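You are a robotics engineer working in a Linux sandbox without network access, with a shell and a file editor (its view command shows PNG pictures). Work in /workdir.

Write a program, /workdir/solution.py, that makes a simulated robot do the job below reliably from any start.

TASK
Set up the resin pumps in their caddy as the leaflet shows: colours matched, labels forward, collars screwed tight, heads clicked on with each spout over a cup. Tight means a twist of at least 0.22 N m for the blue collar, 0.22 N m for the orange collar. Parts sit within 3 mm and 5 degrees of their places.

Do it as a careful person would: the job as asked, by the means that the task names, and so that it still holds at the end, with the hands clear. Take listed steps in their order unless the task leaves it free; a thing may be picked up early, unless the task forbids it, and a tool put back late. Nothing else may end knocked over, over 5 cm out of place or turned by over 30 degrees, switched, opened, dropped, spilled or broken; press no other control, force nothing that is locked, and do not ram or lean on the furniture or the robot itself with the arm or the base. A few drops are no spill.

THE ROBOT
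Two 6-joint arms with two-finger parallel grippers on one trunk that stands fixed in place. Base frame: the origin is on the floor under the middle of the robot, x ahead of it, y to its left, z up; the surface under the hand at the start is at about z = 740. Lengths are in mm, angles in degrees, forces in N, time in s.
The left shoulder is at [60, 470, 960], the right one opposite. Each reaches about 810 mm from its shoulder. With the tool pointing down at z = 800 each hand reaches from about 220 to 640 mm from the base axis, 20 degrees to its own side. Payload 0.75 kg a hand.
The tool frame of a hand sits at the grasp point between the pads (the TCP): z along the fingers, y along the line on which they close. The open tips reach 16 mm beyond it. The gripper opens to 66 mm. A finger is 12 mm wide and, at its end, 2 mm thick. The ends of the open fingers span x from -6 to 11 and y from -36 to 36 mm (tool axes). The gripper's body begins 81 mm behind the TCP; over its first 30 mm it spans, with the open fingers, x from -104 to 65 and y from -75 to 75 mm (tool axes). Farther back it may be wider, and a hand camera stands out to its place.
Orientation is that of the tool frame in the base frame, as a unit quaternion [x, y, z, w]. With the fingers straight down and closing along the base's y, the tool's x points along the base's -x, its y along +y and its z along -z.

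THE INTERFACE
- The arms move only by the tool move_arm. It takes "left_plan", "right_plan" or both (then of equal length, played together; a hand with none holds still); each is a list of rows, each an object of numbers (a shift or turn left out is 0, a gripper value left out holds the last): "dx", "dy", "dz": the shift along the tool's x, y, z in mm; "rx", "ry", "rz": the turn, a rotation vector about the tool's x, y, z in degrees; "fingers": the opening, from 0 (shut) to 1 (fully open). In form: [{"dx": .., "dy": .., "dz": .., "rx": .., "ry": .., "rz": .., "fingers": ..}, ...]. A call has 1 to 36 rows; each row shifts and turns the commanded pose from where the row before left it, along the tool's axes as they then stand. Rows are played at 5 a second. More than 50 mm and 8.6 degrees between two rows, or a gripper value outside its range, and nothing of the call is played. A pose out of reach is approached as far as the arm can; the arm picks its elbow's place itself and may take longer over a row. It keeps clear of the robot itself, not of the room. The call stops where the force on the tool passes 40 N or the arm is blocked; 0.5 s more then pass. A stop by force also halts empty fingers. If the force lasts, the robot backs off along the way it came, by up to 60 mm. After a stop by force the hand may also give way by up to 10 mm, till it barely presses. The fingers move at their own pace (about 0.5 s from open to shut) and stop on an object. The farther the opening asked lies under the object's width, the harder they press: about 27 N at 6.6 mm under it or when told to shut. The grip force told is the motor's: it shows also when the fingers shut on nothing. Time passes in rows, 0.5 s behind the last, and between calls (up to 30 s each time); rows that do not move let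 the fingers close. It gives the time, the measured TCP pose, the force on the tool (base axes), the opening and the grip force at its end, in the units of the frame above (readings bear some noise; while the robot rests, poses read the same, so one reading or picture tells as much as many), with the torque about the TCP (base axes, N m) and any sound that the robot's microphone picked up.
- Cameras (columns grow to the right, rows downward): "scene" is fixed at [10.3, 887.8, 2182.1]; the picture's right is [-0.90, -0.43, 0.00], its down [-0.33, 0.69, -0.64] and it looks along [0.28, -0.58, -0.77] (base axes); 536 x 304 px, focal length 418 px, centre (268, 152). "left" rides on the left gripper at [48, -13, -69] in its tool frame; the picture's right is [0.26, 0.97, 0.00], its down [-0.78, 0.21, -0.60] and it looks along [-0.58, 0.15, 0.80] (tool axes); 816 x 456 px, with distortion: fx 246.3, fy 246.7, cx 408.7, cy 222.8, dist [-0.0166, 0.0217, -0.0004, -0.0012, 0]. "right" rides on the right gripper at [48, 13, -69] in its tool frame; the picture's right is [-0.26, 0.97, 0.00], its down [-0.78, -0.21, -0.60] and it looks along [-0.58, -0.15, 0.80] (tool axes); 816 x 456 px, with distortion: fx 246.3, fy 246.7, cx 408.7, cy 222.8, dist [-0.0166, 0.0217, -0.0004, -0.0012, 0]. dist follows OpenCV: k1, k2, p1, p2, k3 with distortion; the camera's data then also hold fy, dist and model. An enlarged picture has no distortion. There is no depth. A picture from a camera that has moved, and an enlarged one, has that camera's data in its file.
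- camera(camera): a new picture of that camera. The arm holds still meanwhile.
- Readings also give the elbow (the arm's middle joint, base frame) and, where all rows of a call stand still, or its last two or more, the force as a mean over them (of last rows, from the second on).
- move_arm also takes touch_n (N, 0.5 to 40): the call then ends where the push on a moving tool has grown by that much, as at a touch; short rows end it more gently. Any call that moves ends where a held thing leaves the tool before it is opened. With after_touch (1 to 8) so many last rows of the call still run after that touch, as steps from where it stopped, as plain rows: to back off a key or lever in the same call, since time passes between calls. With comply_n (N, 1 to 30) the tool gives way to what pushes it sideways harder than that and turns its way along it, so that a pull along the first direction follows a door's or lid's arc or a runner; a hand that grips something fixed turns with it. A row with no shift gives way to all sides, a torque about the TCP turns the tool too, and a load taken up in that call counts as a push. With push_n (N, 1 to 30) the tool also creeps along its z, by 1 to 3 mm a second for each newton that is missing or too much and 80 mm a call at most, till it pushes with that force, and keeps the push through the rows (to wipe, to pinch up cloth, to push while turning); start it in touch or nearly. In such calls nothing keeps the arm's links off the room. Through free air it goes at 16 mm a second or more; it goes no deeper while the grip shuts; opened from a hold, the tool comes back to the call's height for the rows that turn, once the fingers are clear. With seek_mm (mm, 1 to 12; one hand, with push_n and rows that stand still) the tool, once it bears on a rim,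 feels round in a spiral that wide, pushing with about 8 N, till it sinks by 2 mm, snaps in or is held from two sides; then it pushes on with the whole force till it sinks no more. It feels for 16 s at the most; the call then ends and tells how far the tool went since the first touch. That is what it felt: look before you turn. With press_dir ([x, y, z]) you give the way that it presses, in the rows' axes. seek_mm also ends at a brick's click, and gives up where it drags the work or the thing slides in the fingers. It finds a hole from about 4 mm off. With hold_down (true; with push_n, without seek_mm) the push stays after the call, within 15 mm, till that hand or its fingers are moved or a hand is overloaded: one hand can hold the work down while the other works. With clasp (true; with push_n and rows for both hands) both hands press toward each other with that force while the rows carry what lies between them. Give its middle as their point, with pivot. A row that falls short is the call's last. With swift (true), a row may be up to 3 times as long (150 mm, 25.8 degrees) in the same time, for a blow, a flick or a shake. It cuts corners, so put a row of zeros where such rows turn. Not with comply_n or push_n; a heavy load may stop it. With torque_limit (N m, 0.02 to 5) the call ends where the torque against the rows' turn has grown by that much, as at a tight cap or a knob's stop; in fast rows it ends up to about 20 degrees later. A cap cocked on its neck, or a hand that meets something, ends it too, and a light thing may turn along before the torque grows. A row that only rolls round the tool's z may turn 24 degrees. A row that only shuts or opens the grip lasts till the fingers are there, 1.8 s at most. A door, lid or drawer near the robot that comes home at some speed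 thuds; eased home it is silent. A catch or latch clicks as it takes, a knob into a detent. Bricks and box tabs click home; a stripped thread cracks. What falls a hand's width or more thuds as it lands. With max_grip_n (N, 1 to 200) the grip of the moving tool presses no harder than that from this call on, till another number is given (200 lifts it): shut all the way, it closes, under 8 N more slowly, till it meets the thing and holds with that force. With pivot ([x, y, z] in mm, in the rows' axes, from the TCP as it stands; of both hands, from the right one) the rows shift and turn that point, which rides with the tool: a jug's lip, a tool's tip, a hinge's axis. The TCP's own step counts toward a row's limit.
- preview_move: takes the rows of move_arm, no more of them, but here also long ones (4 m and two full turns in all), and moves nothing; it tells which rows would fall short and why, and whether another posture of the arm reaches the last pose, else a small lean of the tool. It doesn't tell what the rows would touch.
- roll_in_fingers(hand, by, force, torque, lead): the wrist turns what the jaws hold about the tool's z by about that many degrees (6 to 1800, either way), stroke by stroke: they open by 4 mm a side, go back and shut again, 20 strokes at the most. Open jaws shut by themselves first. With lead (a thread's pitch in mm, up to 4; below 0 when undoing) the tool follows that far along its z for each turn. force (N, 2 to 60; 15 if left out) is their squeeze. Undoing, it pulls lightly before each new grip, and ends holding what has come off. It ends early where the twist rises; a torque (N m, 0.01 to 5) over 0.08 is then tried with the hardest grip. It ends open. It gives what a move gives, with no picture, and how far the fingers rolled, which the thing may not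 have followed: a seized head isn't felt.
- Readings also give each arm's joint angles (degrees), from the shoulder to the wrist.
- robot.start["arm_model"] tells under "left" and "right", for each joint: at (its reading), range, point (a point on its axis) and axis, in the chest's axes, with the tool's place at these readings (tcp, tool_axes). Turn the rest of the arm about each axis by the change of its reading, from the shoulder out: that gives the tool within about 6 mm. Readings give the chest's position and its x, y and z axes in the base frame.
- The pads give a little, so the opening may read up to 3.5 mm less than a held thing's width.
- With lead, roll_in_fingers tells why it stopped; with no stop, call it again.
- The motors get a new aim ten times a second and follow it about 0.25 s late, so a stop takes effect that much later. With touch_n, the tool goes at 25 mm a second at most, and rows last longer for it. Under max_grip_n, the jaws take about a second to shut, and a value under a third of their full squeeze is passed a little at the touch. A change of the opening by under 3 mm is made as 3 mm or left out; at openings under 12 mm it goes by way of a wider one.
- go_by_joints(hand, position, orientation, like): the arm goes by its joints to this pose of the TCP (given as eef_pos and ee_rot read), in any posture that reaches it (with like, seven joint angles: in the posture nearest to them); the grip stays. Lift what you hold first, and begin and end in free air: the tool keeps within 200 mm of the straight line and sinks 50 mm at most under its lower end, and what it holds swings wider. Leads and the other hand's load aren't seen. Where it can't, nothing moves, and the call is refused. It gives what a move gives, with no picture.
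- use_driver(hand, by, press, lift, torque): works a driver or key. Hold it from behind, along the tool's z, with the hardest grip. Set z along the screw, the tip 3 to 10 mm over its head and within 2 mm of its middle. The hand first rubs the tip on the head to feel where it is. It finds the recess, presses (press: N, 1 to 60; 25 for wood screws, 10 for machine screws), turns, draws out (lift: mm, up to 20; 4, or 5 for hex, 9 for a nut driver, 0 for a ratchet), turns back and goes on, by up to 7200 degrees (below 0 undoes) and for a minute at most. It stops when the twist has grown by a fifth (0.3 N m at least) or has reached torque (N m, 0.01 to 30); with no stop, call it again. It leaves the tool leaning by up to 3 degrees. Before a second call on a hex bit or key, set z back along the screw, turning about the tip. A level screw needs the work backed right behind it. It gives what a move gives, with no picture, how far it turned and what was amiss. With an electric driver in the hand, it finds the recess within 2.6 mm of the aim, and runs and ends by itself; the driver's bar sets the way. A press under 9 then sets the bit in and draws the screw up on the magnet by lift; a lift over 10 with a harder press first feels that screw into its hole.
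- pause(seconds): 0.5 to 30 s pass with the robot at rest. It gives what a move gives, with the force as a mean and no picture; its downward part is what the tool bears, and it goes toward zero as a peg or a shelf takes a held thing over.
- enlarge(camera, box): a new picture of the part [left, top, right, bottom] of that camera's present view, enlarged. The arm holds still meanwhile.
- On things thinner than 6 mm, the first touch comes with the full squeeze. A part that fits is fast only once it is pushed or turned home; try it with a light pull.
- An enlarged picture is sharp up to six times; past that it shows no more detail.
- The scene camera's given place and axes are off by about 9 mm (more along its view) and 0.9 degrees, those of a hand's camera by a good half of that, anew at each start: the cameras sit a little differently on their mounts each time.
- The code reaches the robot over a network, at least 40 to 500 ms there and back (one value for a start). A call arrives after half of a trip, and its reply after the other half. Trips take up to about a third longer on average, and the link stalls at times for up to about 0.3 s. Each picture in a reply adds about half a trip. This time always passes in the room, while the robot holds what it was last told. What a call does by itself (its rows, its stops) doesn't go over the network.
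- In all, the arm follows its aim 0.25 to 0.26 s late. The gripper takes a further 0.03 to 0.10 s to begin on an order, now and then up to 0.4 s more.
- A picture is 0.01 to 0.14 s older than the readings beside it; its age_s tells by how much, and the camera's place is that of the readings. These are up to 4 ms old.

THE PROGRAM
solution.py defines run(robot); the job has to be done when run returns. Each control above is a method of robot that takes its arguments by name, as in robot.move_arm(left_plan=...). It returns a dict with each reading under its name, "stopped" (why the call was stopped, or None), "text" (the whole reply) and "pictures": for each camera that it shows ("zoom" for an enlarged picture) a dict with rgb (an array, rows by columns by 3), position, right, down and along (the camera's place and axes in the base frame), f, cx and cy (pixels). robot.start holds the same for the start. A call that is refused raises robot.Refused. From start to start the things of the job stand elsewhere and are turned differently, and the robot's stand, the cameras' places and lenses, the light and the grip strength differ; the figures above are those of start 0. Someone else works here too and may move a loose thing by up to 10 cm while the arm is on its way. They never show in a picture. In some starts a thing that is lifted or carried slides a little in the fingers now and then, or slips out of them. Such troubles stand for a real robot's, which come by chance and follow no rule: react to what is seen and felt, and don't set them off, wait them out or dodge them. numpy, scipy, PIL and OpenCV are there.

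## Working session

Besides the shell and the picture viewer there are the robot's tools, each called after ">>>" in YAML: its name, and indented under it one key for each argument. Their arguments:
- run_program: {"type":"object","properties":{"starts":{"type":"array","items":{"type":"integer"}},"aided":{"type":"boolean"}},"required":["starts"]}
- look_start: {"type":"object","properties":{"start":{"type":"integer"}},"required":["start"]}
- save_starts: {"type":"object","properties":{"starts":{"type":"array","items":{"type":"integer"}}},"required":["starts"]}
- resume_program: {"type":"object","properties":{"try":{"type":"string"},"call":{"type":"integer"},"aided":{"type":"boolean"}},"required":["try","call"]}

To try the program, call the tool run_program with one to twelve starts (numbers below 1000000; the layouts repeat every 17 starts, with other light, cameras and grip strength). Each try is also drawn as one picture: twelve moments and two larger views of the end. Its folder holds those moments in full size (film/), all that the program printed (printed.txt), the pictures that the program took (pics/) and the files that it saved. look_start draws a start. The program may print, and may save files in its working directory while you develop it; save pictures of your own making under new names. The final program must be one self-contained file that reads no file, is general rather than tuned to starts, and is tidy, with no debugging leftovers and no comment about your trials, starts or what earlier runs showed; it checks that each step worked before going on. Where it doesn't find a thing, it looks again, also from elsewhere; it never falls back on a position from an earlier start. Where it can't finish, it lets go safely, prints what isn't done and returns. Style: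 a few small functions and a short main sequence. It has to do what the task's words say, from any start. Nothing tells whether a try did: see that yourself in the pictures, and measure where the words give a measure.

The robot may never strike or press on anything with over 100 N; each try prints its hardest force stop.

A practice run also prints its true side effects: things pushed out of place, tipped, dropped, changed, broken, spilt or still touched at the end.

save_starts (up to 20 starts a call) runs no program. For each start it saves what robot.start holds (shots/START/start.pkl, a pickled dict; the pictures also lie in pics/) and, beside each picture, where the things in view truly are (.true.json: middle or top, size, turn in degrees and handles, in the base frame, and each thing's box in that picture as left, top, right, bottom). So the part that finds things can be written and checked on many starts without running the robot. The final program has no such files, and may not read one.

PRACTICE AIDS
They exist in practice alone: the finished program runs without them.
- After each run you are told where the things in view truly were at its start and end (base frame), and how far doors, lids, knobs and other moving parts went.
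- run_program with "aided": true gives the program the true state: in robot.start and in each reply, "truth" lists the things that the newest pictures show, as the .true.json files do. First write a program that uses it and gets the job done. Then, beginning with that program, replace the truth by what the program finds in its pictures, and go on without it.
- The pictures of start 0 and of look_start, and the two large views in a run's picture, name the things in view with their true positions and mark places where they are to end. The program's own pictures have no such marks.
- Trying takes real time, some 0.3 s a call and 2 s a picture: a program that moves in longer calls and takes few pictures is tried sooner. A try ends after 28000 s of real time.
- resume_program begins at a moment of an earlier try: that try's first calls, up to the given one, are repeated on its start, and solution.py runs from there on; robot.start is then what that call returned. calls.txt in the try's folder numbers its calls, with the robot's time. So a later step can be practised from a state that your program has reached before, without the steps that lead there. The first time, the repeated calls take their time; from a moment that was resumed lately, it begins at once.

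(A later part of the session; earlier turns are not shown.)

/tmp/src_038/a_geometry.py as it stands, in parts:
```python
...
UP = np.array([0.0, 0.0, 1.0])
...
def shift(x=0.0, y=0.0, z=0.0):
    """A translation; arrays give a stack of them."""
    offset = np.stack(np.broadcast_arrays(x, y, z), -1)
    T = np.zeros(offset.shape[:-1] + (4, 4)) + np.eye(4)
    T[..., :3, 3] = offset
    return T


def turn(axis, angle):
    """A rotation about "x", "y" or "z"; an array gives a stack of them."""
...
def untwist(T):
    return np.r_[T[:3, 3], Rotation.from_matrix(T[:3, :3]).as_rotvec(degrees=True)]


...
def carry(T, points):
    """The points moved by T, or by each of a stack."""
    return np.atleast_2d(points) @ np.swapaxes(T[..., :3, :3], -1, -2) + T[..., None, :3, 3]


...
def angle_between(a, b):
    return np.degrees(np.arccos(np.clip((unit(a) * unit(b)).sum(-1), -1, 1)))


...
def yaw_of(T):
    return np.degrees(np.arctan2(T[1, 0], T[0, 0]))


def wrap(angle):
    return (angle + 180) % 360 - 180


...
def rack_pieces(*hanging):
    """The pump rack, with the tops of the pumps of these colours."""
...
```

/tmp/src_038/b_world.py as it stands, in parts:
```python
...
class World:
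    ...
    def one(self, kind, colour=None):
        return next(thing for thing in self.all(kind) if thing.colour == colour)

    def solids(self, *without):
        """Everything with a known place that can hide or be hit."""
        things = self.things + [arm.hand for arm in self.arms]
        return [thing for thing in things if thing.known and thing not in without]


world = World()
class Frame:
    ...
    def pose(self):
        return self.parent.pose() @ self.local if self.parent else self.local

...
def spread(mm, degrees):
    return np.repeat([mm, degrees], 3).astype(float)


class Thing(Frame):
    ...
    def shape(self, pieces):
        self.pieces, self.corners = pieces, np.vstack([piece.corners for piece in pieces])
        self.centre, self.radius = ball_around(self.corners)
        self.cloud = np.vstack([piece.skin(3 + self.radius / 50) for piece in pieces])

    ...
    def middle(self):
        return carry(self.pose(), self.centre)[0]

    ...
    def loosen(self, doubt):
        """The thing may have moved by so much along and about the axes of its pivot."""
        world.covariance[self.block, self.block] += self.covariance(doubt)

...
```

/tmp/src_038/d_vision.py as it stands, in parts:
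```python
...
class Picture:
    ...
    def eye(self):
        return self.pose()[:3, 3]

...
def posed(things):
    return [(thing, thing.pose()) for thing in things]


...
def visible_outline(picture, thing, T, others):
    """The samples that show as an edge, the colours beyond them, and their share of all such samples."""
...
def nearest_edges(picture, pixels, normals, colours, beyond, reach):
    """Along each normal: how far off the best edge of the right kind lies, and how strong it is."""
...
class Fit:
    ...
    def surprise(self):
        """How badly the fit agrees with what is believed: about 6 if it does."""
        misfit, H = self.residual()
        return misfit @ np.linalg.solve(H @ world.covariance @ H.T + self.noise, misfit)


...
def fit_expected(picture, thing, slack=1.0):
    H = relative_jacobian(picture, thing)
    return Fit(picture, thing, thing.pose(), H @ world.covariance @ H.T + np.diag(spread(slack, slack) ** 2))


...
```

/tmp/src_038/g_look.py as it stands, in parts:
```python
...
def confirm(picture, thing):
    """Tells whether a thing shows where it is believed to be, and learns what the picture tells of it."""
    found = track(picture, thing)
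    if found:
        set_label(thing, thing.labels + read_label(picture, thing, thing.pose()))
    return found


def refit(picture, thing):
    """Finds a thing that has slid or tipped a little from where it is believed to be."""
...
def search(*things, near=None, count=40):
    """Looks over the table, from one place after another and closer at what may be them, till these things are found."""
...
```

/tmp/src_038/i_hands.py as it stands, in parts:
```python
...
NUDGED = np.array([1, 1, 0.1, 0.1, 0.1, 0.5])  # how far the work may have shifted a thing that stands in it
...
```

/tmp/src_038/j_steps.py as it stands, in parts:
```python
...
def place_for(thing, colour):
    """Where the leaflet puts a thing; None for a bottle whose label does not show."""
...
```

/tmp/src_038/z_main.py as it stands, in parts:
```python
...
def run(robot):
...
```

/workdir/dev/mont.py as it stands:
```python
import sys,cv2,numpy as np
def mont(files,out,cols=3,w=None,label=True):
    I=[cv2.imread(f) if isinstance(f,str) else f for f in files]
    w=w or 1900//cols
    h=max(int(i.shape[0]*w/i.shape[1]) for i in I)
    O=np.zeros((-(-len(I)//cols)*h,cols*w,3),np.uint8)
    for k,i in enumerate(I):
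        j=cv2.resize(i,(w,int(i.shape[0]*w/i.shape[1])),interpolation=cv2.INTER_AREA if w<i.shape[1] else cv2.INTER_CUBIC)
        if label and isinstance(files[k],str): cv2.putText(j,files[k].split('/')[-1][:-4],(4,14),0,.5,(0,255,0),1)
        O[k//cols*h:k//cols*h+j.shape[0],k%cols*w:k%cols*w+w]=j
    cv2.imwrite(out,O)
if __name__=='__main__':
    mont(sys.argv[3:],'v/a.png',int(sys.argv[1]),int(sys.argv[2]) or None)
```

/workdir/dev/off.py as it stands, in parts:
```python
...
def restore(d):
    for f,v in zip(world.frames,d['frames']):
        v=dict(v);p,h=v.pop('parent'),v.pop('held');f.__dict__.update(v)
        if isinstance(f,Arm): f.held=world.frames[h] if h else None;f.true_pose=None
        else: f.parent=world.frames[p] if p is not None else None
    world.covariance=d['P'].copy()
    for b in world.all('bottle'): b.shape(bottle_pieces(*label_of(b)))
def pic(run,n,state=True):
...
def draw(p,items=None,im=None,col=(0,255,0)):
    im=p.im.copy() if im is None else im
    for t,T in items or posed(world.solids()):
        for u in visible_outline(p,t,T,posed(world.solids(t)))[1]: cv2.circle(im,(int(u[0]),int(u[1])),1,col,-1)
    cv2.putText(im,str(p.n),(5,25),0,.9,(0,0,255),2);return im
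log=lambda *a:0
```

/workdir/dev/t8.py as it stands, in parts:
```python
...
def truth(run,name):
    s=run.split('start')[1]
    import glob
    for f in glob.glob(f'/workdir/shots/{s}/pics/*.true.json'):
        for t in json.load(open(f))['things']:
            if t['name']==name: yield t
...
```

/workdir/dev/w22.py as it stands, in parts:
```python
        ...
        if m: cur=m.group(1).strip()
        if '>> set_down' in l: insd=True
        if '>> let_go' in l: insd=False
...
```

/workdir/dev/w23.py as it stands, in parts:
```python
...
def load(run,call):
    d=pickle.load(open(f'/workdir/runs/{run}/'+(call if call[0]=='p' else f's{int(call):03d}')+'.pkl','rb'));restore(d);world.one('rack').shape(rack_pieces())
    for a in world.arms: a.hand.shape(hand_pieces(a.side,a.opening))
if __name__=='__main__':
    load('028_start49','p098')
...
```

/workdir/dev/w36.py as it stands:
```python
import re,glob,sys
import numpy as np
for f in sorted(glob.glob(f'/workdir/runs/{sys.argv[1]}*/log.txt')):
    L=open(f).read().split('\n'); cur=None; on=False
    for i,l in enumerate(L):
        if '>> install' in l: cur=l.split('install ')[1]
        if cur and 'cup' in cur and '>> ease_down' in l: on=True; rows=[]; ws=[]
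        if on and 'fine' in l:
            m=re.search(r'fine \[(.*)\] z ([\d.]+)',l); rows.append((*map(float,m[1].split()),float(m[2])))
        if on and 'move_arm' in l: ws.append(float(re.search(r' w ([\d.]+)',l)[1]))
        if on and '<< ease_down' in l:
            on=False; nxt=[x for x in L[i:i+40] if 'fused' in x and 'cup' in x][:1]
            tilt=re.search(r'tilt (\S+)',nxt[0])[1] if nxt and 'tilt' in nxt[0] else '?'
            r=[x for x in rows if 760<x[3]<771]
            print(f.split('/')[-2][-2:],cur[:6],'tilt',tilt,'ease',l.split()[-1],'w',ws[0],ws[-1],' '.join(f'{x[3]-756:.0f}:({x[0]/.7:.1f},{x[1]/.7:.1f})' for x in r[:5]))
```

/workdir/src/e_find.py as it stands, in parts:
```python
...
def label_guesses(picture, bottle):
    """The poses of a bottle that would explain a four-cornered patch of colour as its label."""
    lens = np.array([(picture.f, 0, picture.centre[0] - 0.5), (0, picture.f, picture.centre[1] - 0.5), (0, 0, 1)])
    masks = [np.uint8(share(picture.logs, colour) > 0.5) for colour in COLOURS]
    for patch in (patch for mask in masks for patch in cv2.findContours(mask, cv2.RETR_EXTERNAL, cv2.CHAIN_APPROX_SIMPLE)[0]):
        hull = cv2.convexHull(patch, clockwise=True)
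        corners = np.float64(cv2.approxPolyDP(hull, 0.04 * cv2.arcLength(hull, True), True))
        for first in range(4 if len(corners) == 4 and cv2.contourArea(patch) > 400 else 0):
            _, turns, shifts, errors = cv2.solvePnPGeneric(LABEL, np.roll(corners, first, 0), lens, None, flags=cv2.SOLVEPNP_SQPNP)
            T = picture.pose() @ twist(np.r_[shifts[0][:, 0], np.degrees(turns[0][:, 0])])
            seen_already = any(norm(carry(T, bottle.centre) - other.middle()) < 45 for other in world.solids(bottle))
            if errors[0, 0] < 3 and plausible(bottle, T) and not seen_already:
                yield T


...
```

View /workdir/v/a.png

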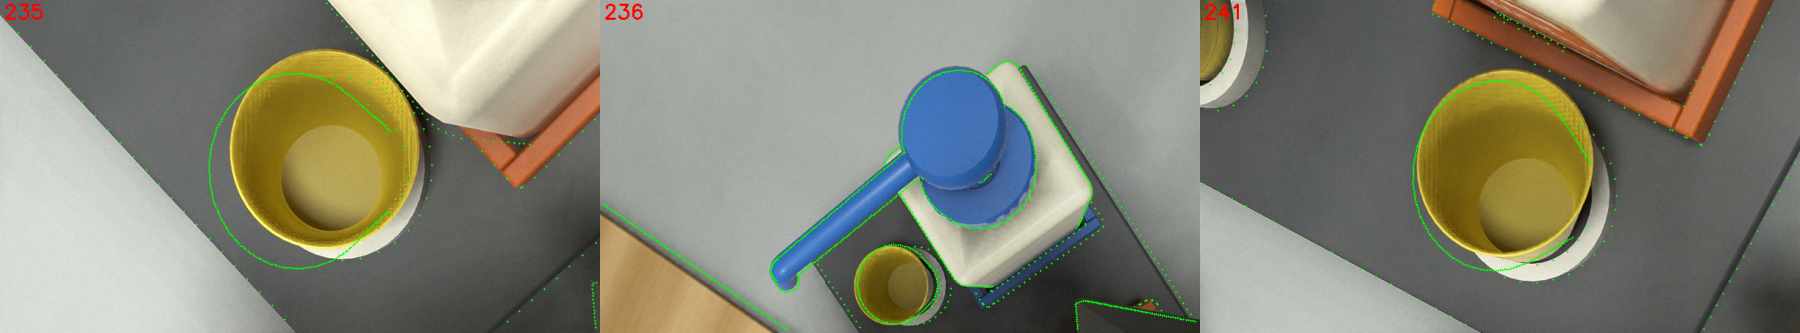

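```bash
cd /workdir/dev; cat > w37.py <<'E'
from off import *
import re
for f in sorted(glob.glob('/workdir/runs/03[38]*/log.txt')):
    L=open(f).read().split('\n');run=f.split('/')[-2]
    for i,l in enumerate(L):
        m=re.search(r'SITS (blue|orange) cup \[ *(\S+)',l)
        if m and float(m[2])<25:
            pn=[x for x in L[:i] if ' PIC ' in x][-1].split()[3]
            tr=re.search(r'tilt (\S+)',L[i-1])
            p=pic(run,int(pn));world.one('rack').shape(rack_pieces());c=world.one('cup',m[1]);pl=place_for(c,m[1])
            c.loosen(spread(1,8));fit=fit_expected(p,c,.5)
            T=inv(pl.pose())@fit.T
            print(run[-2:],pn,m[1][:3],tr and tr[1],l[l.index('cup')+3:],'wide q %.2f aside %.1f above %.1f tilt %.1f'%(fit.quality,norm(T[:2,3]),T[2,3],angle_between(T[:3,2],UP)),'slant %.0f'%angle_between(c.middle()-p.eye(),-UP))
E
python3 w37.py | awk '{split($4,a,"/"); if (a[2]>3 || NR%6==0) print}'; python3 w36.py 038 | cut -c1-150
```

```text
36 234 ora None  [ 7.6  2.5 22.5  0. ] wide q 0.18 aside 2.3 above 0.1 tilt 4.9 slant 18
37 249 blu 0/0  [ 1.4 -1.2  0.1  0. ] wide q 0.92 aside 0.7 above -3.5 tilt 1.5 slant 18
41 218 blu 0/0  [ 1.  -0.5  0.2  0. ] wide q 0.91 aside 1.5 above -0.4 tilt 0.6 slant 18
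43 227 blu 0/0  [ 1.  -0.4  0.5  0. ] wide q 0.89 aside 1.0 above 0.0 tilt 0.4 slant 18
44 252 ora 1/0  [1.4 0.2 0.7 0. ] wide q 0.90 aside 1.8 above 0.1 tilt 0.7 slant 19
46 232 ora 1/0  [ 1.3 -0.3  0.4  0. ] wide q 0.94 aside 2.0 above -0.6 tilt 0.3 slant 17
47 224 ora 0/0  [0.5 0.3 0.1 0. ] wide q 0.90 aside 0.4 above -0.0 tilt 0.5 slant 17
50 227 ora 1/0  [ 1.7 -0.2  0.7  0. ] wide q 0.92 aside 2.3 above -0.3 tilt 0.8 slant 18
51 233 ora 15/43  [ 9.1 -9.4 14.7  0. ] wide q 0.55 aside 9.0 above -9.0 tilt 14.7 slant 29
51 243 ora None  [ 4.9 11.5 47.   0. ] wide q 0.77 aside 4.1 above 9.9 tilt 45.3 slant 19
52 236 blu 0/0  [ 2.2 -0.4  0.5  0. ] wide q 0.92 aside 3.7 above -1.5 tilt 2.2 slant 18
56 235 ora 3/17  [2.5 0.7 3.5 0. ] wide q 0.94 aside 4.8 above 4.5 tilt 18.4 slant 18
56 241 ora 4/17  [2.8 0.6 3.8 0. ] wide q 0.86 aside 3.6 above 3.5 tilt 16.7 slant 18
57 205 blu 2/0  [1.5 0.3 1.7 0. ] wide q 0.88 aside 2.5 above 0.3 tilt 1.1 slant 19
58 247 blu 1/0  [1.7 0.4 0.5 0. ] wide q 0.90 aside 1.1 above -0.4 tilt 2.3 slant 17
60 202 blu 0/0  [ 1.9 -0.2  0.5  0. ] wide q 0.90 aside 3.0 above -0.0 tilt 0.5 slant 18
61 226 ora 0/0  [ 1.2 -0.4  0.4  0. ] wide q 0.89 aside 1.9 above -0.2 tilt 0.2 slant 18
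63 235 ora 0/0  [ 0.6 -0.3  0.4  0. ] wide q 0.91 aside 1.2 above -0.4 tilt 0.4 slant 18
66 222 ora 4/19  [2.8 0.4 4.  0. ] wide q 0.92 aside 4.6 above 5.9 tilt 20.3 slant 18
67 235 blu 0/0  [ 1.9 -0.3  0.3  0. ] wide q 0.89 aside 2.4 above 0.5 tilt 0.2 slant 18
51 blue c tilt 2/0 ease -3.3 w 33.0 32.6 15:(-0.6,0.9) 12:(-0.0,0.0) 9:(-0.1,0.1) 7:(-1.0,1.1)
51 orange tilt 14/43 ease -2.8 w 33.6 32.3 12:(-0.9,0.4) 9:(-0.9,0.4) 7:(-0.1,-0.6) 6:(-0.0,0.0) 4:(-0.0,0.0)
51 orange tilt 1/0 ease -5.3 w 31.0 29.4 
51 orange tilt 0/0 ease -3.9 w 33.0 32.3 14:(-1.0,1.3) 13:(-0.9,0.9) 12:(-0.0,0.0) 8:(-1.4,0.3) 6:(0.0,-0.0)
52 blue c tilt 0/0 ease -0.2 w 33.0 33.0 15:(-0.6,1.0) 14:(-1.0,0.7) 10:(0.3,-0.3) 7:(-0.3,0.0) 6:(-1.1,1.1)
52 orange tilt 0/0 ease -2.8 w 32.1 31.8 13:(-0.1,0.0) 10:(0.6,-0.3) 8:(-1.4,2.0) 6:(-1.0,0.3) 5:(0.0,-0.0)
56 blue c tilt 0/0 ease -2.7 w 33.0 32.8 14:(1.0,0.4) 15:(-0.0,0.0) 12:(-2.1,2.4) 9:(0.9,0.7) 6:(0.1,-0.3)
56 orange tilt 3/17 ease -3.6 w 33.0 30.9 14:(1.0,-0.6) 11:(1.1,-1.4) 10:(-0.3,-0.9) 8:(-1.0,-0.6) 6:(-0.6,1.1)
57 blue c tilt 2/0 ease -2.5 w 33.0 32.1 14:(0.4,1.0) 11:(-0.1,1.6) 9:(-0.3,-0.3) 5:(0.6,-0.0)
57 orange tilt 0/0 ease -2.8 w 32.4 31.5 13:(-0.3,-0.1) 12:(-1.9,1.0) 10:(0.4,-0.3) 9:(-0.3,0.6) 5:(-0.0,0.0)
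58 blue c tilt 1/0 ease -2.9 w 33.0 32.2 15:(0.6,0.7) 12:(-0.7,0.3) 10:(0.0,0.3) 6:(0.7,0.0)
58 orange tilt 0/0 ease -1.6 w 32.0 32.0 13:(0.3,0.3) 9:(1.0,-0.7) 7:(0.1,0.7)
59 blue c tilt 1/0 ease -4.7 w 32.5 31.5 14:(0.1,-0.1) 12:(-0.1,-0.1) 9:(0.1,-0.4) 5:(0.0,-0.0)
59 orange tilt 0/0 ease -5.0 w 34.3 33.0 12:(2.0,-1.9) 14:(0.1,1.1) 12:(-1.0,0.3) 10:(-0.4,0.1) 6:(0.3,-0.3)
60 blue c tilt 0/0 ease -1.7 w 34.2 33.7 14:(0.9,0.9) 10:(0.4,-0.3) 7:(-0.3,1.0) 6:(-0.9,1.0) 4:(-0.0,0.0)
60 orange tilt 1/0 ease -2.3 w 32.6 31.3 14:(-0.9,-0.1) 12:(-0.9,1.1) 8:(-1.0,-0.6) 7:(-0.4,-0.1) 6:(-0.0,0.0)
61 blue c tilt 0/0 ease -1.9 w 32.8 31.9 15:(-1.7,1.0) 15:(-0.4,0.7) 12:(0.1,-0.0) 8:(-0.4,-0.1) 4:(0.0,-0.0)
61 orange tilt 19/19 ease -1.9 w 32.9 31.3 14:(-0.1,0.1) 9:(0.7,-0.4) 6:(1.1,-0.6) 5:(0.0,0.0)
61 orange tilt 0/0 ease -2.3 w 34.2 32.8 14:(-1.9,0.1) 14:(-0.3,0.4) 10:(1.3,-0.0) 8:(-1.7,0.4) 6:(-0.3,-0.3)
63 blue c tilt 0/0 ease -1.7 w 34.0 33.8 14:(1.3,0.9) 12:(-2.0,1.1) 11:(0.7,-0.7) 12:(-0.0,0.0) 8:(-1.0,0.9)
63 orange tilt 0/0 ease -2.2 w 33.2 32.5 14:(0.6,-0.3) 10:(0.9,-0.1) 7:(-0.3,0.6)
65 blue c tilt 1/0 ease -3.9 w 32.2 31.4 13:(0.6,0.3) 10:(0.6,0.0) 9:(-2.0,1.1) 7:(0.3,0.3) 5:(0.0,0.0)
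65 orange tilt 0/0 ease -2.7 w 31.8 30.7 14:(1.4,0.1) 12:(1.3,0.0) 9:(-1.1,0.3) 5:(0.0,-0.0)
66 blue c tilt 0/0 ease -1.7 w 32.1 31.8 12:(0.7,-2.1) 14:(-0.9,-0.6) 14:(-0.0,0.0) 9:(-0.4,-0.4) 6:(-0.3,-0.0)
66 orange tilt 0/0 ease -5.9 w 31.8 30.1 
66 orange tilt 4/19 ease -2.4 w 33.0 31.3 13:(1.6,-0.4) 13:(-0.9,-0.1) 10:(1.3,-0.4) 6:(0.7,-0.7) 5:(-1.1,1.3)
66 orange tilt 0/0 ease -3.9 w 34.4 32.9 15:(-0.6,1.3) 12:(-0.1,-0.4) 10:(-1.3,0.1) 8:(-0.6,-0.0) 5:(-0.0,0.0)
67 blue c tilt 0/0 ease -2.2 w 32.2 31.2 14:(-1.4,1.1) 11:(0.9,-0.6) 8:(-0.3,0.3) 4:(0.0,-0.0)
67 orange tilt 0/0 ease -4.4 w 32.5 30.8 12:(0.0,-0.0) 10:(0.4,-0.4) 6:(1.4,-1.0) 6:(-0.4,0.3) 4:(0.0,0.0)
```

```bash
cd /workdir/dev; cat > w38.py <<'E'
from off import *
import re
rows=[]
for f in sorted(glob.glob('/workdir/runs/03[38]*/log.txt')):
    L=open(f).read().split('\n');run=f.split('/')[-2];cur=None
    for i,l in enumerate(L):
        if '>> install' in l: cur=l.split('install ')[1]
        if cur and 'cup' in cur and '>> ease_down' in l:
            pn=int([x for x in L[:i] if ' PIC ' in x][-1].split()[3])
            d=pickle.load(open(f'/workdir/runs/{run}/p{pn:03d}.pkl','rb'));restore(d)
            arms=[a for a in world.arms if a.held]
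            if not arms: continue
            arm=arms[0];c=arm.held;cad=world.one('caddy');tc=d['truth']['pump caddy'][0]
            t=min(d['truth']['dosing cup'],key=lambda t:norm(c.middle()-t['centre']))
            Tt=shift(*tc['centre'][:2],740)@turn('z',yaw_of(cad.pose())+wrap(tc['yaw']-yaw_of(cad.pose()))if abs(wrap(tc['yaw']-yaw_of(cad.pose())))<20 else tc['yaw']+180)
            true=carry(inv(Tt),np.array(t['centre']))[0];bel=carry(inv(cad.pose()),c.middle())[0]
            if abs(bel[1]+34)>10: continue
            nxt=[x for x in L[i:i+90] if 'fused' in x and 'cup' in x][:1]
            tilt=re.search(r'tilt (\S+)',nxt[0])[1] if nxt and 'tilt' in nxt[0] else '?'
            print(run[-2:],c.colour[:3],arm.name[0],'true-bel',true-bel,'tiltheld %.1f/%s'%(angle_between(c.pose()[:3,2],UP),t['tilt']),'lean %.0f'%angle_between(arm.pose()[:3,2],-UP),'toolz',arm.pose()[:2,2].round(1),'grip z %.0f'%inv(c.local)[2,3],'->',tilt)
E
python3 w38.py | sort -k2,2 -s
```

```text
35 blu l true-bel [-1.2 -0.  -0.2] tiltheld 0.1/1 lean 63 toolz [-0.2 -0.9] grip z 31 -> 0/0
36 blu l true-bel [-0.  -1.   1.1] tiltheld 0.2/6 lean 44 toolz [-0.  -0.7] grip z 30 -> 0/6
36 blu l true-bel [ 0.3 -0.6  0.4] tiltheld 0.3/3 lean 48 toolz [ 0.  -0.7] grip z 34 -> 1/0
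37 blu l true-bel [ 0.1 -0.5  0.8] tiltheld 0.4/2 lean 50 toolz [-0.1 -0.8] grip z 33 -> 0/0
38 blu l true-bel [ 0.1 -1.1 -0.4] tiltheld 0.0/0 lean 60 toolz [ 0.  -0.9] grip z 32 -> 0/0
41 blu l true-bel [0.7 0.2 0.1] tiltheld 0.3/1 lean 61 toolz [ 0.1 -0.9] grip z 32 -> 0/0
43 blu l true-bel [ 0.6 -1.8  0.5] tiltheld 0.7/2 lean 61 toolz [-0.2 -0.9] grip z 36 -> 1/0
44 blu l true-bel [-0.5 -0.7  0.6] tiltheld 0.1/3 lean 47 toolz [-0.1 -0.7] grip z 32 -> 1/0
45 blu l true-bel [-1.  -0.2  0.2] tiltheld 0.2/2 lean 49 toolz [-0.2 -0.7] grip z 34 -> 0/0
46 blu l true-bel [ 0.8 -0.8  0.6] tiltheld 0.5/1 lean 61 toolz [ 0.1 -0.9] grip z 29 -> 0/0
47 blu l true-bel [ 0.3 -0.7  0. ] tiltheld 0.5/1 lean 50 toolz [-0.1 -0.8] grip z 34 -> 1/0
49 blu l true-bel [ 0.3 -1.4 -0.1] tiltheld 0.2/1 lean 54 toolz [ 0.  -0.8] grip z 29 -> 0/0
50 blu l true-bel [ 0.6 -1.  -0.3] tiltheld 0.0/0 lean 50 toolz [-0.1 -0.8] grip z 35 -> 1/0
51 blu l true-bel [-0.1 -0.8  0.5] tiltheld 0.8/1 lean 50 toolz [-0.3 -0.7] grip z 34 -> 2/0
52 blu l true-bel [-0.2 -0.4  0.4] tiltheld 0.3/1 lean 64 toolz [-0.3 -0.9] grip z 33 -> 0/0
56 blu l true-bel [-0.2 -2.8  1.5] tiltheld 0.3/2 lean 49 toolz [-0.1 -0.7] grip z 35 -> 0/0
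57 blu l true-bel [-0.2 -1.  -0. ] tiltheld 0.3/1 lean 50 toolz [-0.  -0.8] grip z 33 -> 2/0
58 blu l true-bel [ 0.2 -0.4  0.2] tiltheld 0.4/1 lean 50 toolz [-0.1 -0.8] grip z 33 -> 1/0
59 blu l true-bel [-0.7 -0.9  0.5] tiltheld 0.6/2 lean 48 toolz [-0.2 -0.7] grip z 35 -> 1/0
60 blu l true-bel [ 0.  -0.7  0.2] tiltheld 0.0/1 lean 62 toolz [-0.2 -0.9] grip z 35 -> 0/0
61 blu l true-bel [-0.2 -0.2  0.3] tiltheld 0.4/2 lean 48 toolz [-0.1 -0.7] grip z 33 -> 0/0
63 blu l true-bel [-0.4 -0.4  0.1] tiltheld 0.2/1 lean 62 toolz [-0.3 -0.8] grip z 35 -> 0/0
65 blu l true-bel [ 0.2 -1.1  0.1] tiltheld 0.6/1 lean 51 toolz [-0.  -0.8] grip z 30 -> 1/0
66 blu l true-bel [-0.7 -1.1  0.6] tiltheld 0.2/1 lean 50 toolz [-0.1 -0.8] grip z 32 -> 0/0
67 blu l true-bel [ 0.7 -0.5  0.6] tiltheld 0.5/1 lean 65 toolz [-0.2 -0.9] grip z 29 -> 0/0
35 ora l true-bel [-1.  -0.6 -0.3] tiltheld 0.1/8 lean 45 toolz [-0.2 -0.7] grip z 30 -> 0/0
36 ora l true-bel [-0.7 -1.3  1.1] tiltheld 0.1/4 lean 47 toolz [-0.2 -0.7] grip z 34 -> 22/19
36 ora l true-bel [-0.4 -0.4  0.7] tiltheld 0.4/1 lean 68 toolz [-0.5 -0.8] grip z 31 -> 0/0
37 ora l true-bel [-0.3 -1.2  0.1] tiltheld 0.1/1 lean 60 toolz [-0.3 -0.8] grip z 35 -> 0/0
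38 ora l true-bel [-0.1 -0.3  0. ] tiltheld 0.6/2 lean 51 toolz [-0.2 -0.8] grip z 31 -> 1/0
41 ora l true-bel [ 0.2 -0.4  0. ] tiltheld 0.5/0 lean 62 toolz [ 0.  -0.9] grip z 31 -> 0/0
43 ora l true-bel [-0.6 -0.8  1. ] tiltheld 0.3/0 lean 53 toolz [-0.2 -0.8] grip z 34 -> 1/0
44 ora l true-bel [-0.3 -2.1  1.9] tiltheld 0.3/4 lean 49 toolz [-0.2 -0.7] grip z 37 -> 19/20
44 ora l true-bel [-0.9 -0.1 -0. ] tiltheld 0.3/0 lean 71 toolz [-0.1 -0.9] grip z 35 -> 1/0
45 ora l true-bel [-0.2 -0.   0.4] tiltheld 0.3/0 lean 60 toolz [-0.1 -0.9] grip z 32 -> 0/0
46 ora l true-bel [-0.2 -0.3  0.2] tiltheld 0.0/2 lean 48 toolz [-0.3 -0.7] grip z 35 -> 1/0
47 ora l true-bel [ 0.9 -0.3  0.1] tiltheld 0.5/1 lean 62 toolz [-0.1 -0.9] grip z 37 -> 0/0
49 ora l true-bel [-0.6 -2.4  2.1] tiltheld 0.5/3 lean 48 toolz [-0.2 -0.7] grip z 35 -> 1/0
50 ora l true-bel [ 0.2 -0.6  0.4] tiltheld 0.1/0 lean 50 toolz [-0.3 -0.7] grip z 32 -> 1/0
51 ora l true-bel [-0.7 -2.9  1.9] tiltheld 0.2/4 lean 46 toolz [-0.2 -0.7] grip z 40 -> 14/43
51 ora l true-bel [-0.9 -0.9  0.3] tiltheld 0.5/1 lean 51 toolz [-0.2 -0.7] grip z 34 -> 0/0
52 ora l true-bel [-0.4 -1.4  1. ] tiltheld 0.2/3 lean 48 toolz [-0.2 -0.7] grip z 32 -> 0/0
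56 ora l true-bel [-0.9 -0.9  0.7] tiltheld 0.2/2 lean 48 toolz [-0.3 -0.7] grip z 35 -> 3/17
57 ora l true-bel [-0.3 -0.7  0.2] tiltheld 0.2/1 lean 60 toolz [-0.  -0.9] grip z 31 -> 0/0
58 ora l true-bel [ 0.1 -1.6  0.4] tiltheld 0.5/0 lean 52 toolz [-0.2 -0.8] grip z 31 -> 0/0
59 ora l true-bel [-0.  -1.3 -0. ] tiltheld 0.5/0 lean 59 toolz [-0.4 -0.8] grip z 36 -> 0/0
60 ora l true-bel [-0.2 -0.6  0.7] tiltheld 0.6/2 lean 49 toolz [-0.3 -0.7] grip z 35 -> 1/0
61 ora l true-bel [ 0.1 -0.7  1.2] tiltheld 0.4/3 lean 48 toolz [-0.2 -0.7] grip z 34 -> 19/19
61 ora l true-bel [ 0.6 -0.1 -0.2] tiltheld 0.4/0 lean 70 toolz [-0.  -0.9] grip z 34 -> 0/0
63 ora l true-bel [-1.  -1.4  0.1] tiltheld 0.3/0 lean 50 toolz [-0.3 -0.7] grip z 33 -> 0/0
65 ora l true-bel [ 0.  -0.4  0.5] tiltheld 0.2/0 lean 53 toolz [-0.3 -0.7] grip z 30 -> 0/0
66 ora l true-bel [-1.1 -3.4  1.8] tiltheld 0.3/1 lean 49 toolz [-0.2 -0.7] grip z 35 -> 4/19
66 ora l true-bel [-0.1 -2.6  0.8] tiltheld 0.5/0 lean 69 toolz [-0.3 -0.9] grip z 35 -> 0/0
67 ora l true-bel [ 1.3 -1.4  0.7] tiltheld 0.4/3 lean 48 toolz [-0.2 -0.7] grip z 35 -> 0/0
```

```bash
cd /workdir/dev; cat > w39.py <<'E'
from off import *
import re
ims=[]
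for run in ('038_start56','038_start66','038_start51'):
    L=open(f'/workdir/runs/{run}/log.txt').read().split('\n');cur=None;got=[]
    for i,l in enumerate(L):
        if '>> install' in l: cur=l.split('install ')[1]
        if cur and 'orange cup' in cur and '>> ease_down' in l: got.append(i)
    i=got[1 if run[-2:]=='66' else 0]
    pn=[int(x.split()[3]) for x in L[:i] if ' PIC ' in x][-2:]
    for n in pn:
        p=pic(run,n);ims.append(draw(p))
mont(ims,'/workdir/v/a.png',2,816)
E
python3 w39.py
```

```text
(no output)
```

View /workdir/v/a.png

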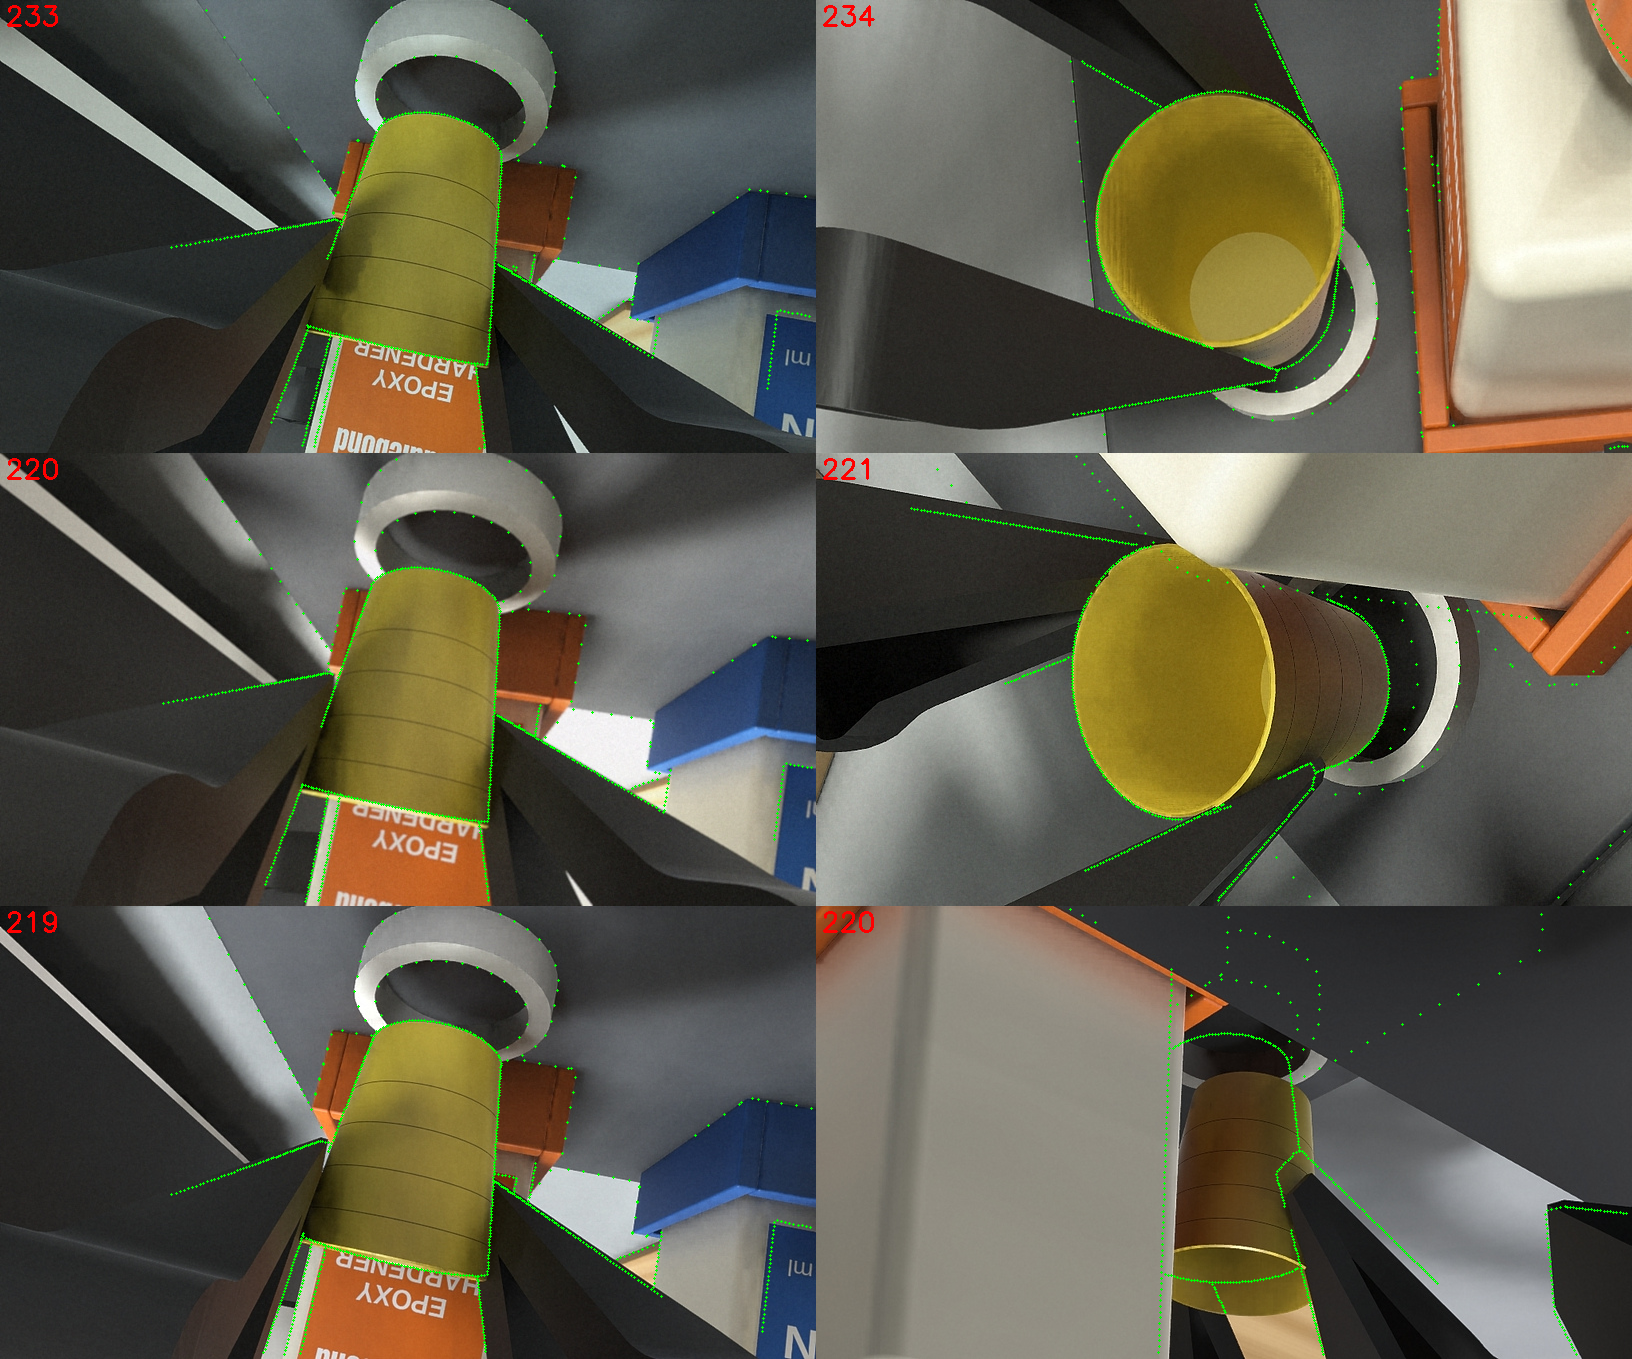

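```bash
cd /workdir; for r in 66:216:221 51:215:220; do IFS=: read s a b <<< "$r"; sed -n "/PIC $a /,/>> ease_down/p" runs/038_start$s/log.txt | grep -v "move_arm\|settle" | cut -c1-150; echo; done
```

```text
[760 t1355] PIC 216 left f 395
[760 t1355]   fused orange cup q 0.88 seen 0.90 chi 1 err [ 3.4  0.3 -2.4] tilt 1/3 yaw -14/-35
[761 t1355] PIC 217 right f 993
[761 t1355]   fused orange cup q 0.71 seen 0.80 chi 8 err [ 3.2  1.  -2.4] tilt 2/3 yaw -13/-35
[761 t1355]   fused caddy q 0.95 seen 0.28 chi 2 err [ 3.8  4.2 -0. ] tilt 0/0 yaw -180/180
[761 t1355] SITS vague orange cup [0.1 0.4 0. ]
[762 t1355] PIC 218 left f 390
[762 t1355]   fused orange cup q 0.87 seen 0.91 chi 0 err [ 2.9  0.5 -2.1] tilt 2/3 yaw -13/-35
[763 t1355] PIC 219 right f 1001
[763 t1355]   fused orange cup q 0.82 seen 0.68 chi 1 err [ 3.   0.7 -2. ] tilt 2/3 yaw -13/-35
[763 t1355]   fused caddy q 0.94 seen 0.28 chi 0 err [ 3.8  4.3 -0. ] tilt 0/0 yaw -180/180
[765 t1358] PIC 220 left f 450
[765 t1358]   fused orange cup q 0.87 seen 0.94 chi 1 err [ 2.6  0.5 -1.8] tilt 0/1 yaw -15/-36
[766 t1358] PIC 221 right f 1080
[766 t1358]   fused orange cup q 0.79 seen 0.68 chi 0 err [ 2.6  0.6 -1.9] tilt 0/1 yaw -15/-36
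[766 t1358]   fused caddy q 0.94 seen 0.19 chi 1 err [ 3.9  4.3 -0. ] tilt 0/0 yaw -180/180
[766 t1358] >> ease_down left   8

[755 t1456] PIC 215 left f 482
[755 t1456]   fused orange cup q 0.86 seen 0.88 chi 1 err [-1.8 -5.6 -1. ] tilt 1/4 yaw -94/118
[756 t1456] PIC 216 right f 1049
[756 t1456] >> refit  orange cup
[756 t1456] << refit 0
[756 t1456]   fused caddy q 0.98 seen 0.26 chi 2 err [-1.8 -2.5 -0.3] tilt 0/0 yaw -180/-179
[756 t1456] SITS vague orange cup [0.1 0.6 0. ]
[758 t1460] PIC 217 left f 466
[758 t1460]   fused orange cup q 0.86 seen 0.88 chi 2 err [-1.2 -5.3 -2.4] tilt 1/4 yaw -89/122
[759 t1460] PIC 218 right f 1039
[759 t1460] >> refit  orange cup
[759 t1460] << refit 0
[759 t1460]   fused caddy q 0.98 seen 0.31 chi 2 err [-1.6 -2.6 -0.3] tilt 0/0 yaw -180/-179
[761 t1464] PIC 219 left f 520
[761 t1464]   fused orange cup q 0.86 seen 0.89 chi 0 err [-1.8 -4.7 -2.3] tilt 0/4 yaw -89/122
[762 t1464] PIC 220 right f 1146
[762 t1464] >> refit  orange cup
[762 t1464] << refit 0
[762 t1464]   fused caddy q 0.99 seen 0.25 chi 1 err [-1.7 -2.6 -0.3] tilt 0/0 yaw -180/-179
[762 t1464] >> ease_down left   8
```

```bash
cd /workdir/dev; sed -n 168,182p ../src/a_geometry.py; cat > w40.py <<'E'
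from off import *
ims=[]
for run,n in (('038_start56',233),('038_start66',220),('038_start51',219),('038_start61',None)):
    if n is None: continue
    p=pic(run,n);cad=world.one('caddy');f=fit_expected(p,cad,.5)
    pts,px,nr,col,bey,seen=visible_outline(p,cad,f.T,posed(world.solids(cad)))
    off,st=nearest_edges(p,px,nr,col,bey,4)
    print(run,'q %.2f seen %.2f n %d'%(f.quality,f.seen,len(pts)),'chi',f.surprise(),'move',untwist(inv(cad.pose())@f.T))
    for c in set(col): m=col==c;print('   ',c,m.sum(),'strength %.2f'%np.median(st[m]),'off %.1f'%np.median(abs(off[m])))
    im=p.im.copy()
    for u,o,s in zip(px,off,st): cv2.circle(im,(int(u[0]),int(u[1])),2,(0,255,0) if abs(o)<1.3 and s>.08 else (0,0,255),-1)
    ims.append(im)
mont(ims,'/workdir/v/a.png',2,816)
E
python3 w40.py
```

```text
def caddy_pieces():
    pieces = [box((-110, 110), (-75, 75), (0, CADDY_FLOOR), "dark", 2)]
    span, height = np.array([-33.5, 33.5]), (CADDY_FLOOR, POCKET_RIM)
    for colour in COLOURS:
        x, y = POCKET[colour]
        for wall in (np.array([-33.5, -28.75]), np.array([28.75, 33.5])):
            pieces += [box(x + wall, y + span, height, colour), box(x + span, y + wall, height, colour)]
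        at = shift(*RING[colour])
        pieces += [lathe([(21, CADDY_FLOOR), (21, 24)], "white", at), hole(16.4, 24, at)]
    return pieces


def board_pieces():
038_start56 q 0.90 seen 0.17 n 85 chi 4.322742013928716 move [ 0.2 -0.3  0.5  0.  -0.  -0.1]
    white 17 strength 0.53 off 0.1
    hole 13 strength 0.82 off 0.4
    blue 14 strength 0.50 off 0.2
    dark 17 strength 0.10 off 0.2
    orange 24 strength 0.68 off 0.3
038_start66 q 0.94 seen 0.19 n 96 chi 0.7955952980421199 move [-0.1 -0.1 -0.2 -0.1  0.1  0. ]
    white 19 strength 0.39 off 0.2
    hole 15 strength 0.67 off 0.1
    blue 16 strength 0.43 off 0.2
    dark 19 strength 0.29 off 0.2
    orange 27 strength 0.60 off 0.2
038_start51 q 0.99 seen 0.25 n 121 chi 0.5159025091744182 move [ 0.   0.1 -0.1  0.1  0.   0.1]
    white 24 strength 0.47 off 0.1
    hole 17 strength 0.81 off 0.2
    blue 21 strength 0.47 off 0.1
    dark 23 strength 0.39 off 0.1
    orange 36 strength 0.69 off 0.2
```

View /workdir/v/a.png

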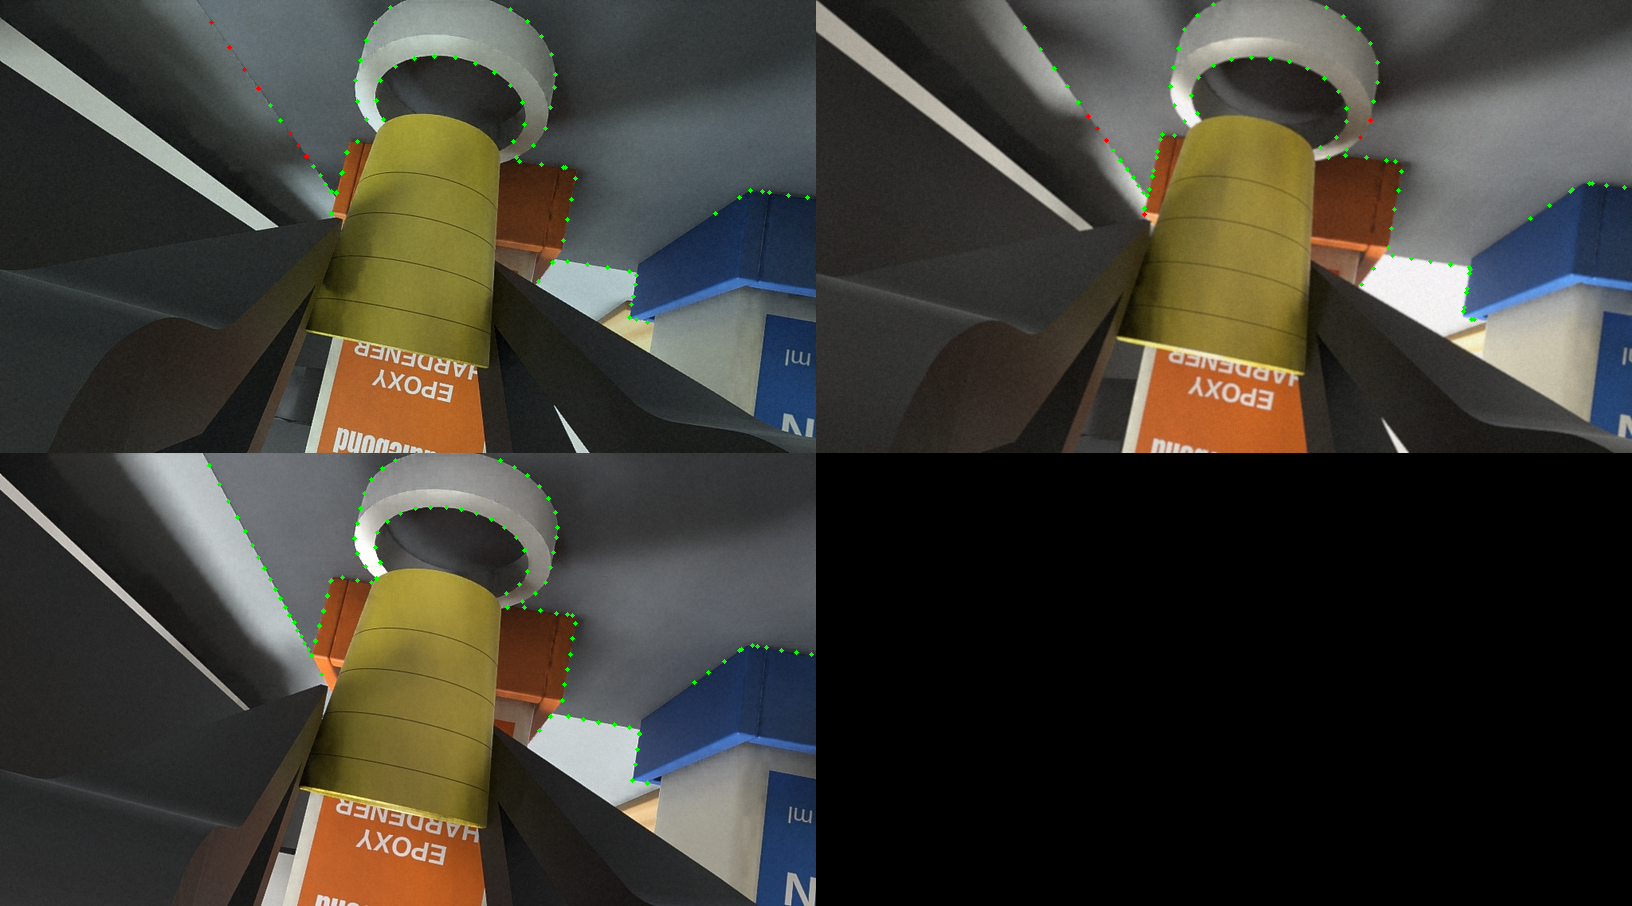

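```bash
cd /workdir/dev; cat > w41.py <<'E'
from off import *
import re
from multiprocessing import Pool
cases=[]
for f in sorted(glob.glob('/workdir/runs/03[38]*/log.txt')):
    L=open(f).read().split('\n');run=f.split('/')[-2];cur=None
    for i,l in enumerate(L):
        if '>> install' in l: cur=l.split('install ')[1]
        if '>> set_down' in l: first=i
        if cur and 'cup' in cur and '>> ease_down' in l and not any('ease_down' in x or 'recover' in x for x in L[first:i]):
            cases.append((run,[(int(x.split()[3]),x.split()[4]) for x in L[first:i] if ' PIC ' in x]))
def err(p):
    arm=[a for a in world.arms if a.held][0];c=arm.held;cad=world.one('caddy');tc=p.truth['pump caddy'][0]
    t=min(p.truth['dosing cup'],key=lambda t:norm(c.middle()-t['centre']))
    Tt=shift(*tc['centre'][:2],740)@turn('z',tc['yaw'])
    true=carry(inv(Tt),np.array(t['centre']))[0];bel=carry(inv(cad.pose()),c.middle())[0]
    return np.r_[true-bel,abs(angle_between(c.pose()[:3,2],UP)-t['tilt'])] if abs(bel[1]+34)<10 else None
def replay(case,variant):
    run,pics=case;p=pic(run,pics[0][0]);world.one('rack').shape(rack_pieces())
    arms=[a for a in world.arms if a.held]
    if not arms: return None
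    arm=arms[0];cup=arm.held;cad=world.one('caddy');ok=[]
    confirm(p,cup) or refit(p,cup);cad.loosen(NUDGED)
    k=1
    while k<len(pics):
        own=pic(run,pics[k][0],False);k+=1;w=None
        if own.arm is not arm: continue
        cup.loosen(variant['slid']*spread(1.5,2))
        confirm(own,cup) or refit(own,cup)
        if variant['first']: confirm(own,cad)
        if k<len(pics) and pics[k][1]!=arm.name:
            w=pic(run,pics[k][0],False);k+=1
            if variant['first']: ok.append(confirm(w,cad))
            cup.loosen(variant.get('more',0)*spread(1.5,2))
            ok.append(confirm(w,cup) or refit(w,cup))
        if not variant['first']:
            confirm(own,cad)
            if w: ok.append(confirm(w,cad))
        p=own
    e=err(w or p)
    return None if e is None else np.r_[e,np.mean(ok) if ok else 0]
V=eval(sys.argv[1])
def job(a): return replay(*a)
if __name__=='__main__':
    with Pool(2) as P:
        for v in V:
            R=P.map(job,[(c,v) for c in cases]);names=[c[0][-2:] for c,r in zip(cases,R) if r is not None];R=np.array([r for r in R if r is not None])
            d=norm(R[:,:2],axis=1);w=np.argsort(-d)[:6]
            print(v,len(R),'mean',R.mean(0).round(2).tolist(),'rms %.2f'%np.sqrt((d**2).mean()),'worst',[(names[i],round(d[i],1),round(R[i,4],1)) for i in w],flush=True)
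E
export OMP_NUM_THREADS=1 OPENBLAS_NUM_THREADS=1; time python3 w41.py "[dict(slid=.2,first=0),dict(slid=.2,first=1),dict(slid=.2,first=1,more=1),dict(slid=.6,first=1)]" | sed 's/np.float64//g'
```

```text
{'slid': 0.2, 'first': 0} 54 mean [-0.05, -0.85, 0.44, 1.32, 0.85] rms 1.26 worst [('66', (3.5), (0.5)), ('51', (2.9), (0.0)), ('56', (2.8), (0.5)), ('66', (2.5), (0.5)), ('49', (2.5), (0.5)), ('44', (1.9), (0.5))]
{'slid': 0.2, 'first': 1} 54 mean [-0.05, -0.81, 0.39, 1.31, 0.89] rms 1.17 worst [('51', (2.9), (0.0)), ('56', (2.8), (0.5)), ('66', (2.5), (0.5)), ('49', (2.5), (0.5)), ('58', (1.7), (0.5)), ('36', (1.6), (0.5))]
{'slid': 0.2, 'first': 1, 'more': 1} 54 mean [0.13, -0.04, 0.84, 0.84, 0.87] rms 0.96 worst [('51', (2.8), (0.0)), ('66', (2.3), (0.5)), ('56', (2.0), (0.5)), ('67', (1.5), (0.8)), ('44', (1.3), (0.8)), ('43', (1.3), (1.0))]
{'slid': 0.6, 'first': 1} 54 mean [-0.02, -0.68, 0.55, 1.38, 0.89] rms 1.25 worst [('51', (3.9), (1.0)), ('56', (2.8), (0.5)), ('51', (2.7), (0.0)), ('66', (2.5), (0.5)), ('49', (2.4), (0.5)), ('43', (1.6), (1.0))]
real	2m28.211s
user	4m33.144s
sys	0m1.516s
```

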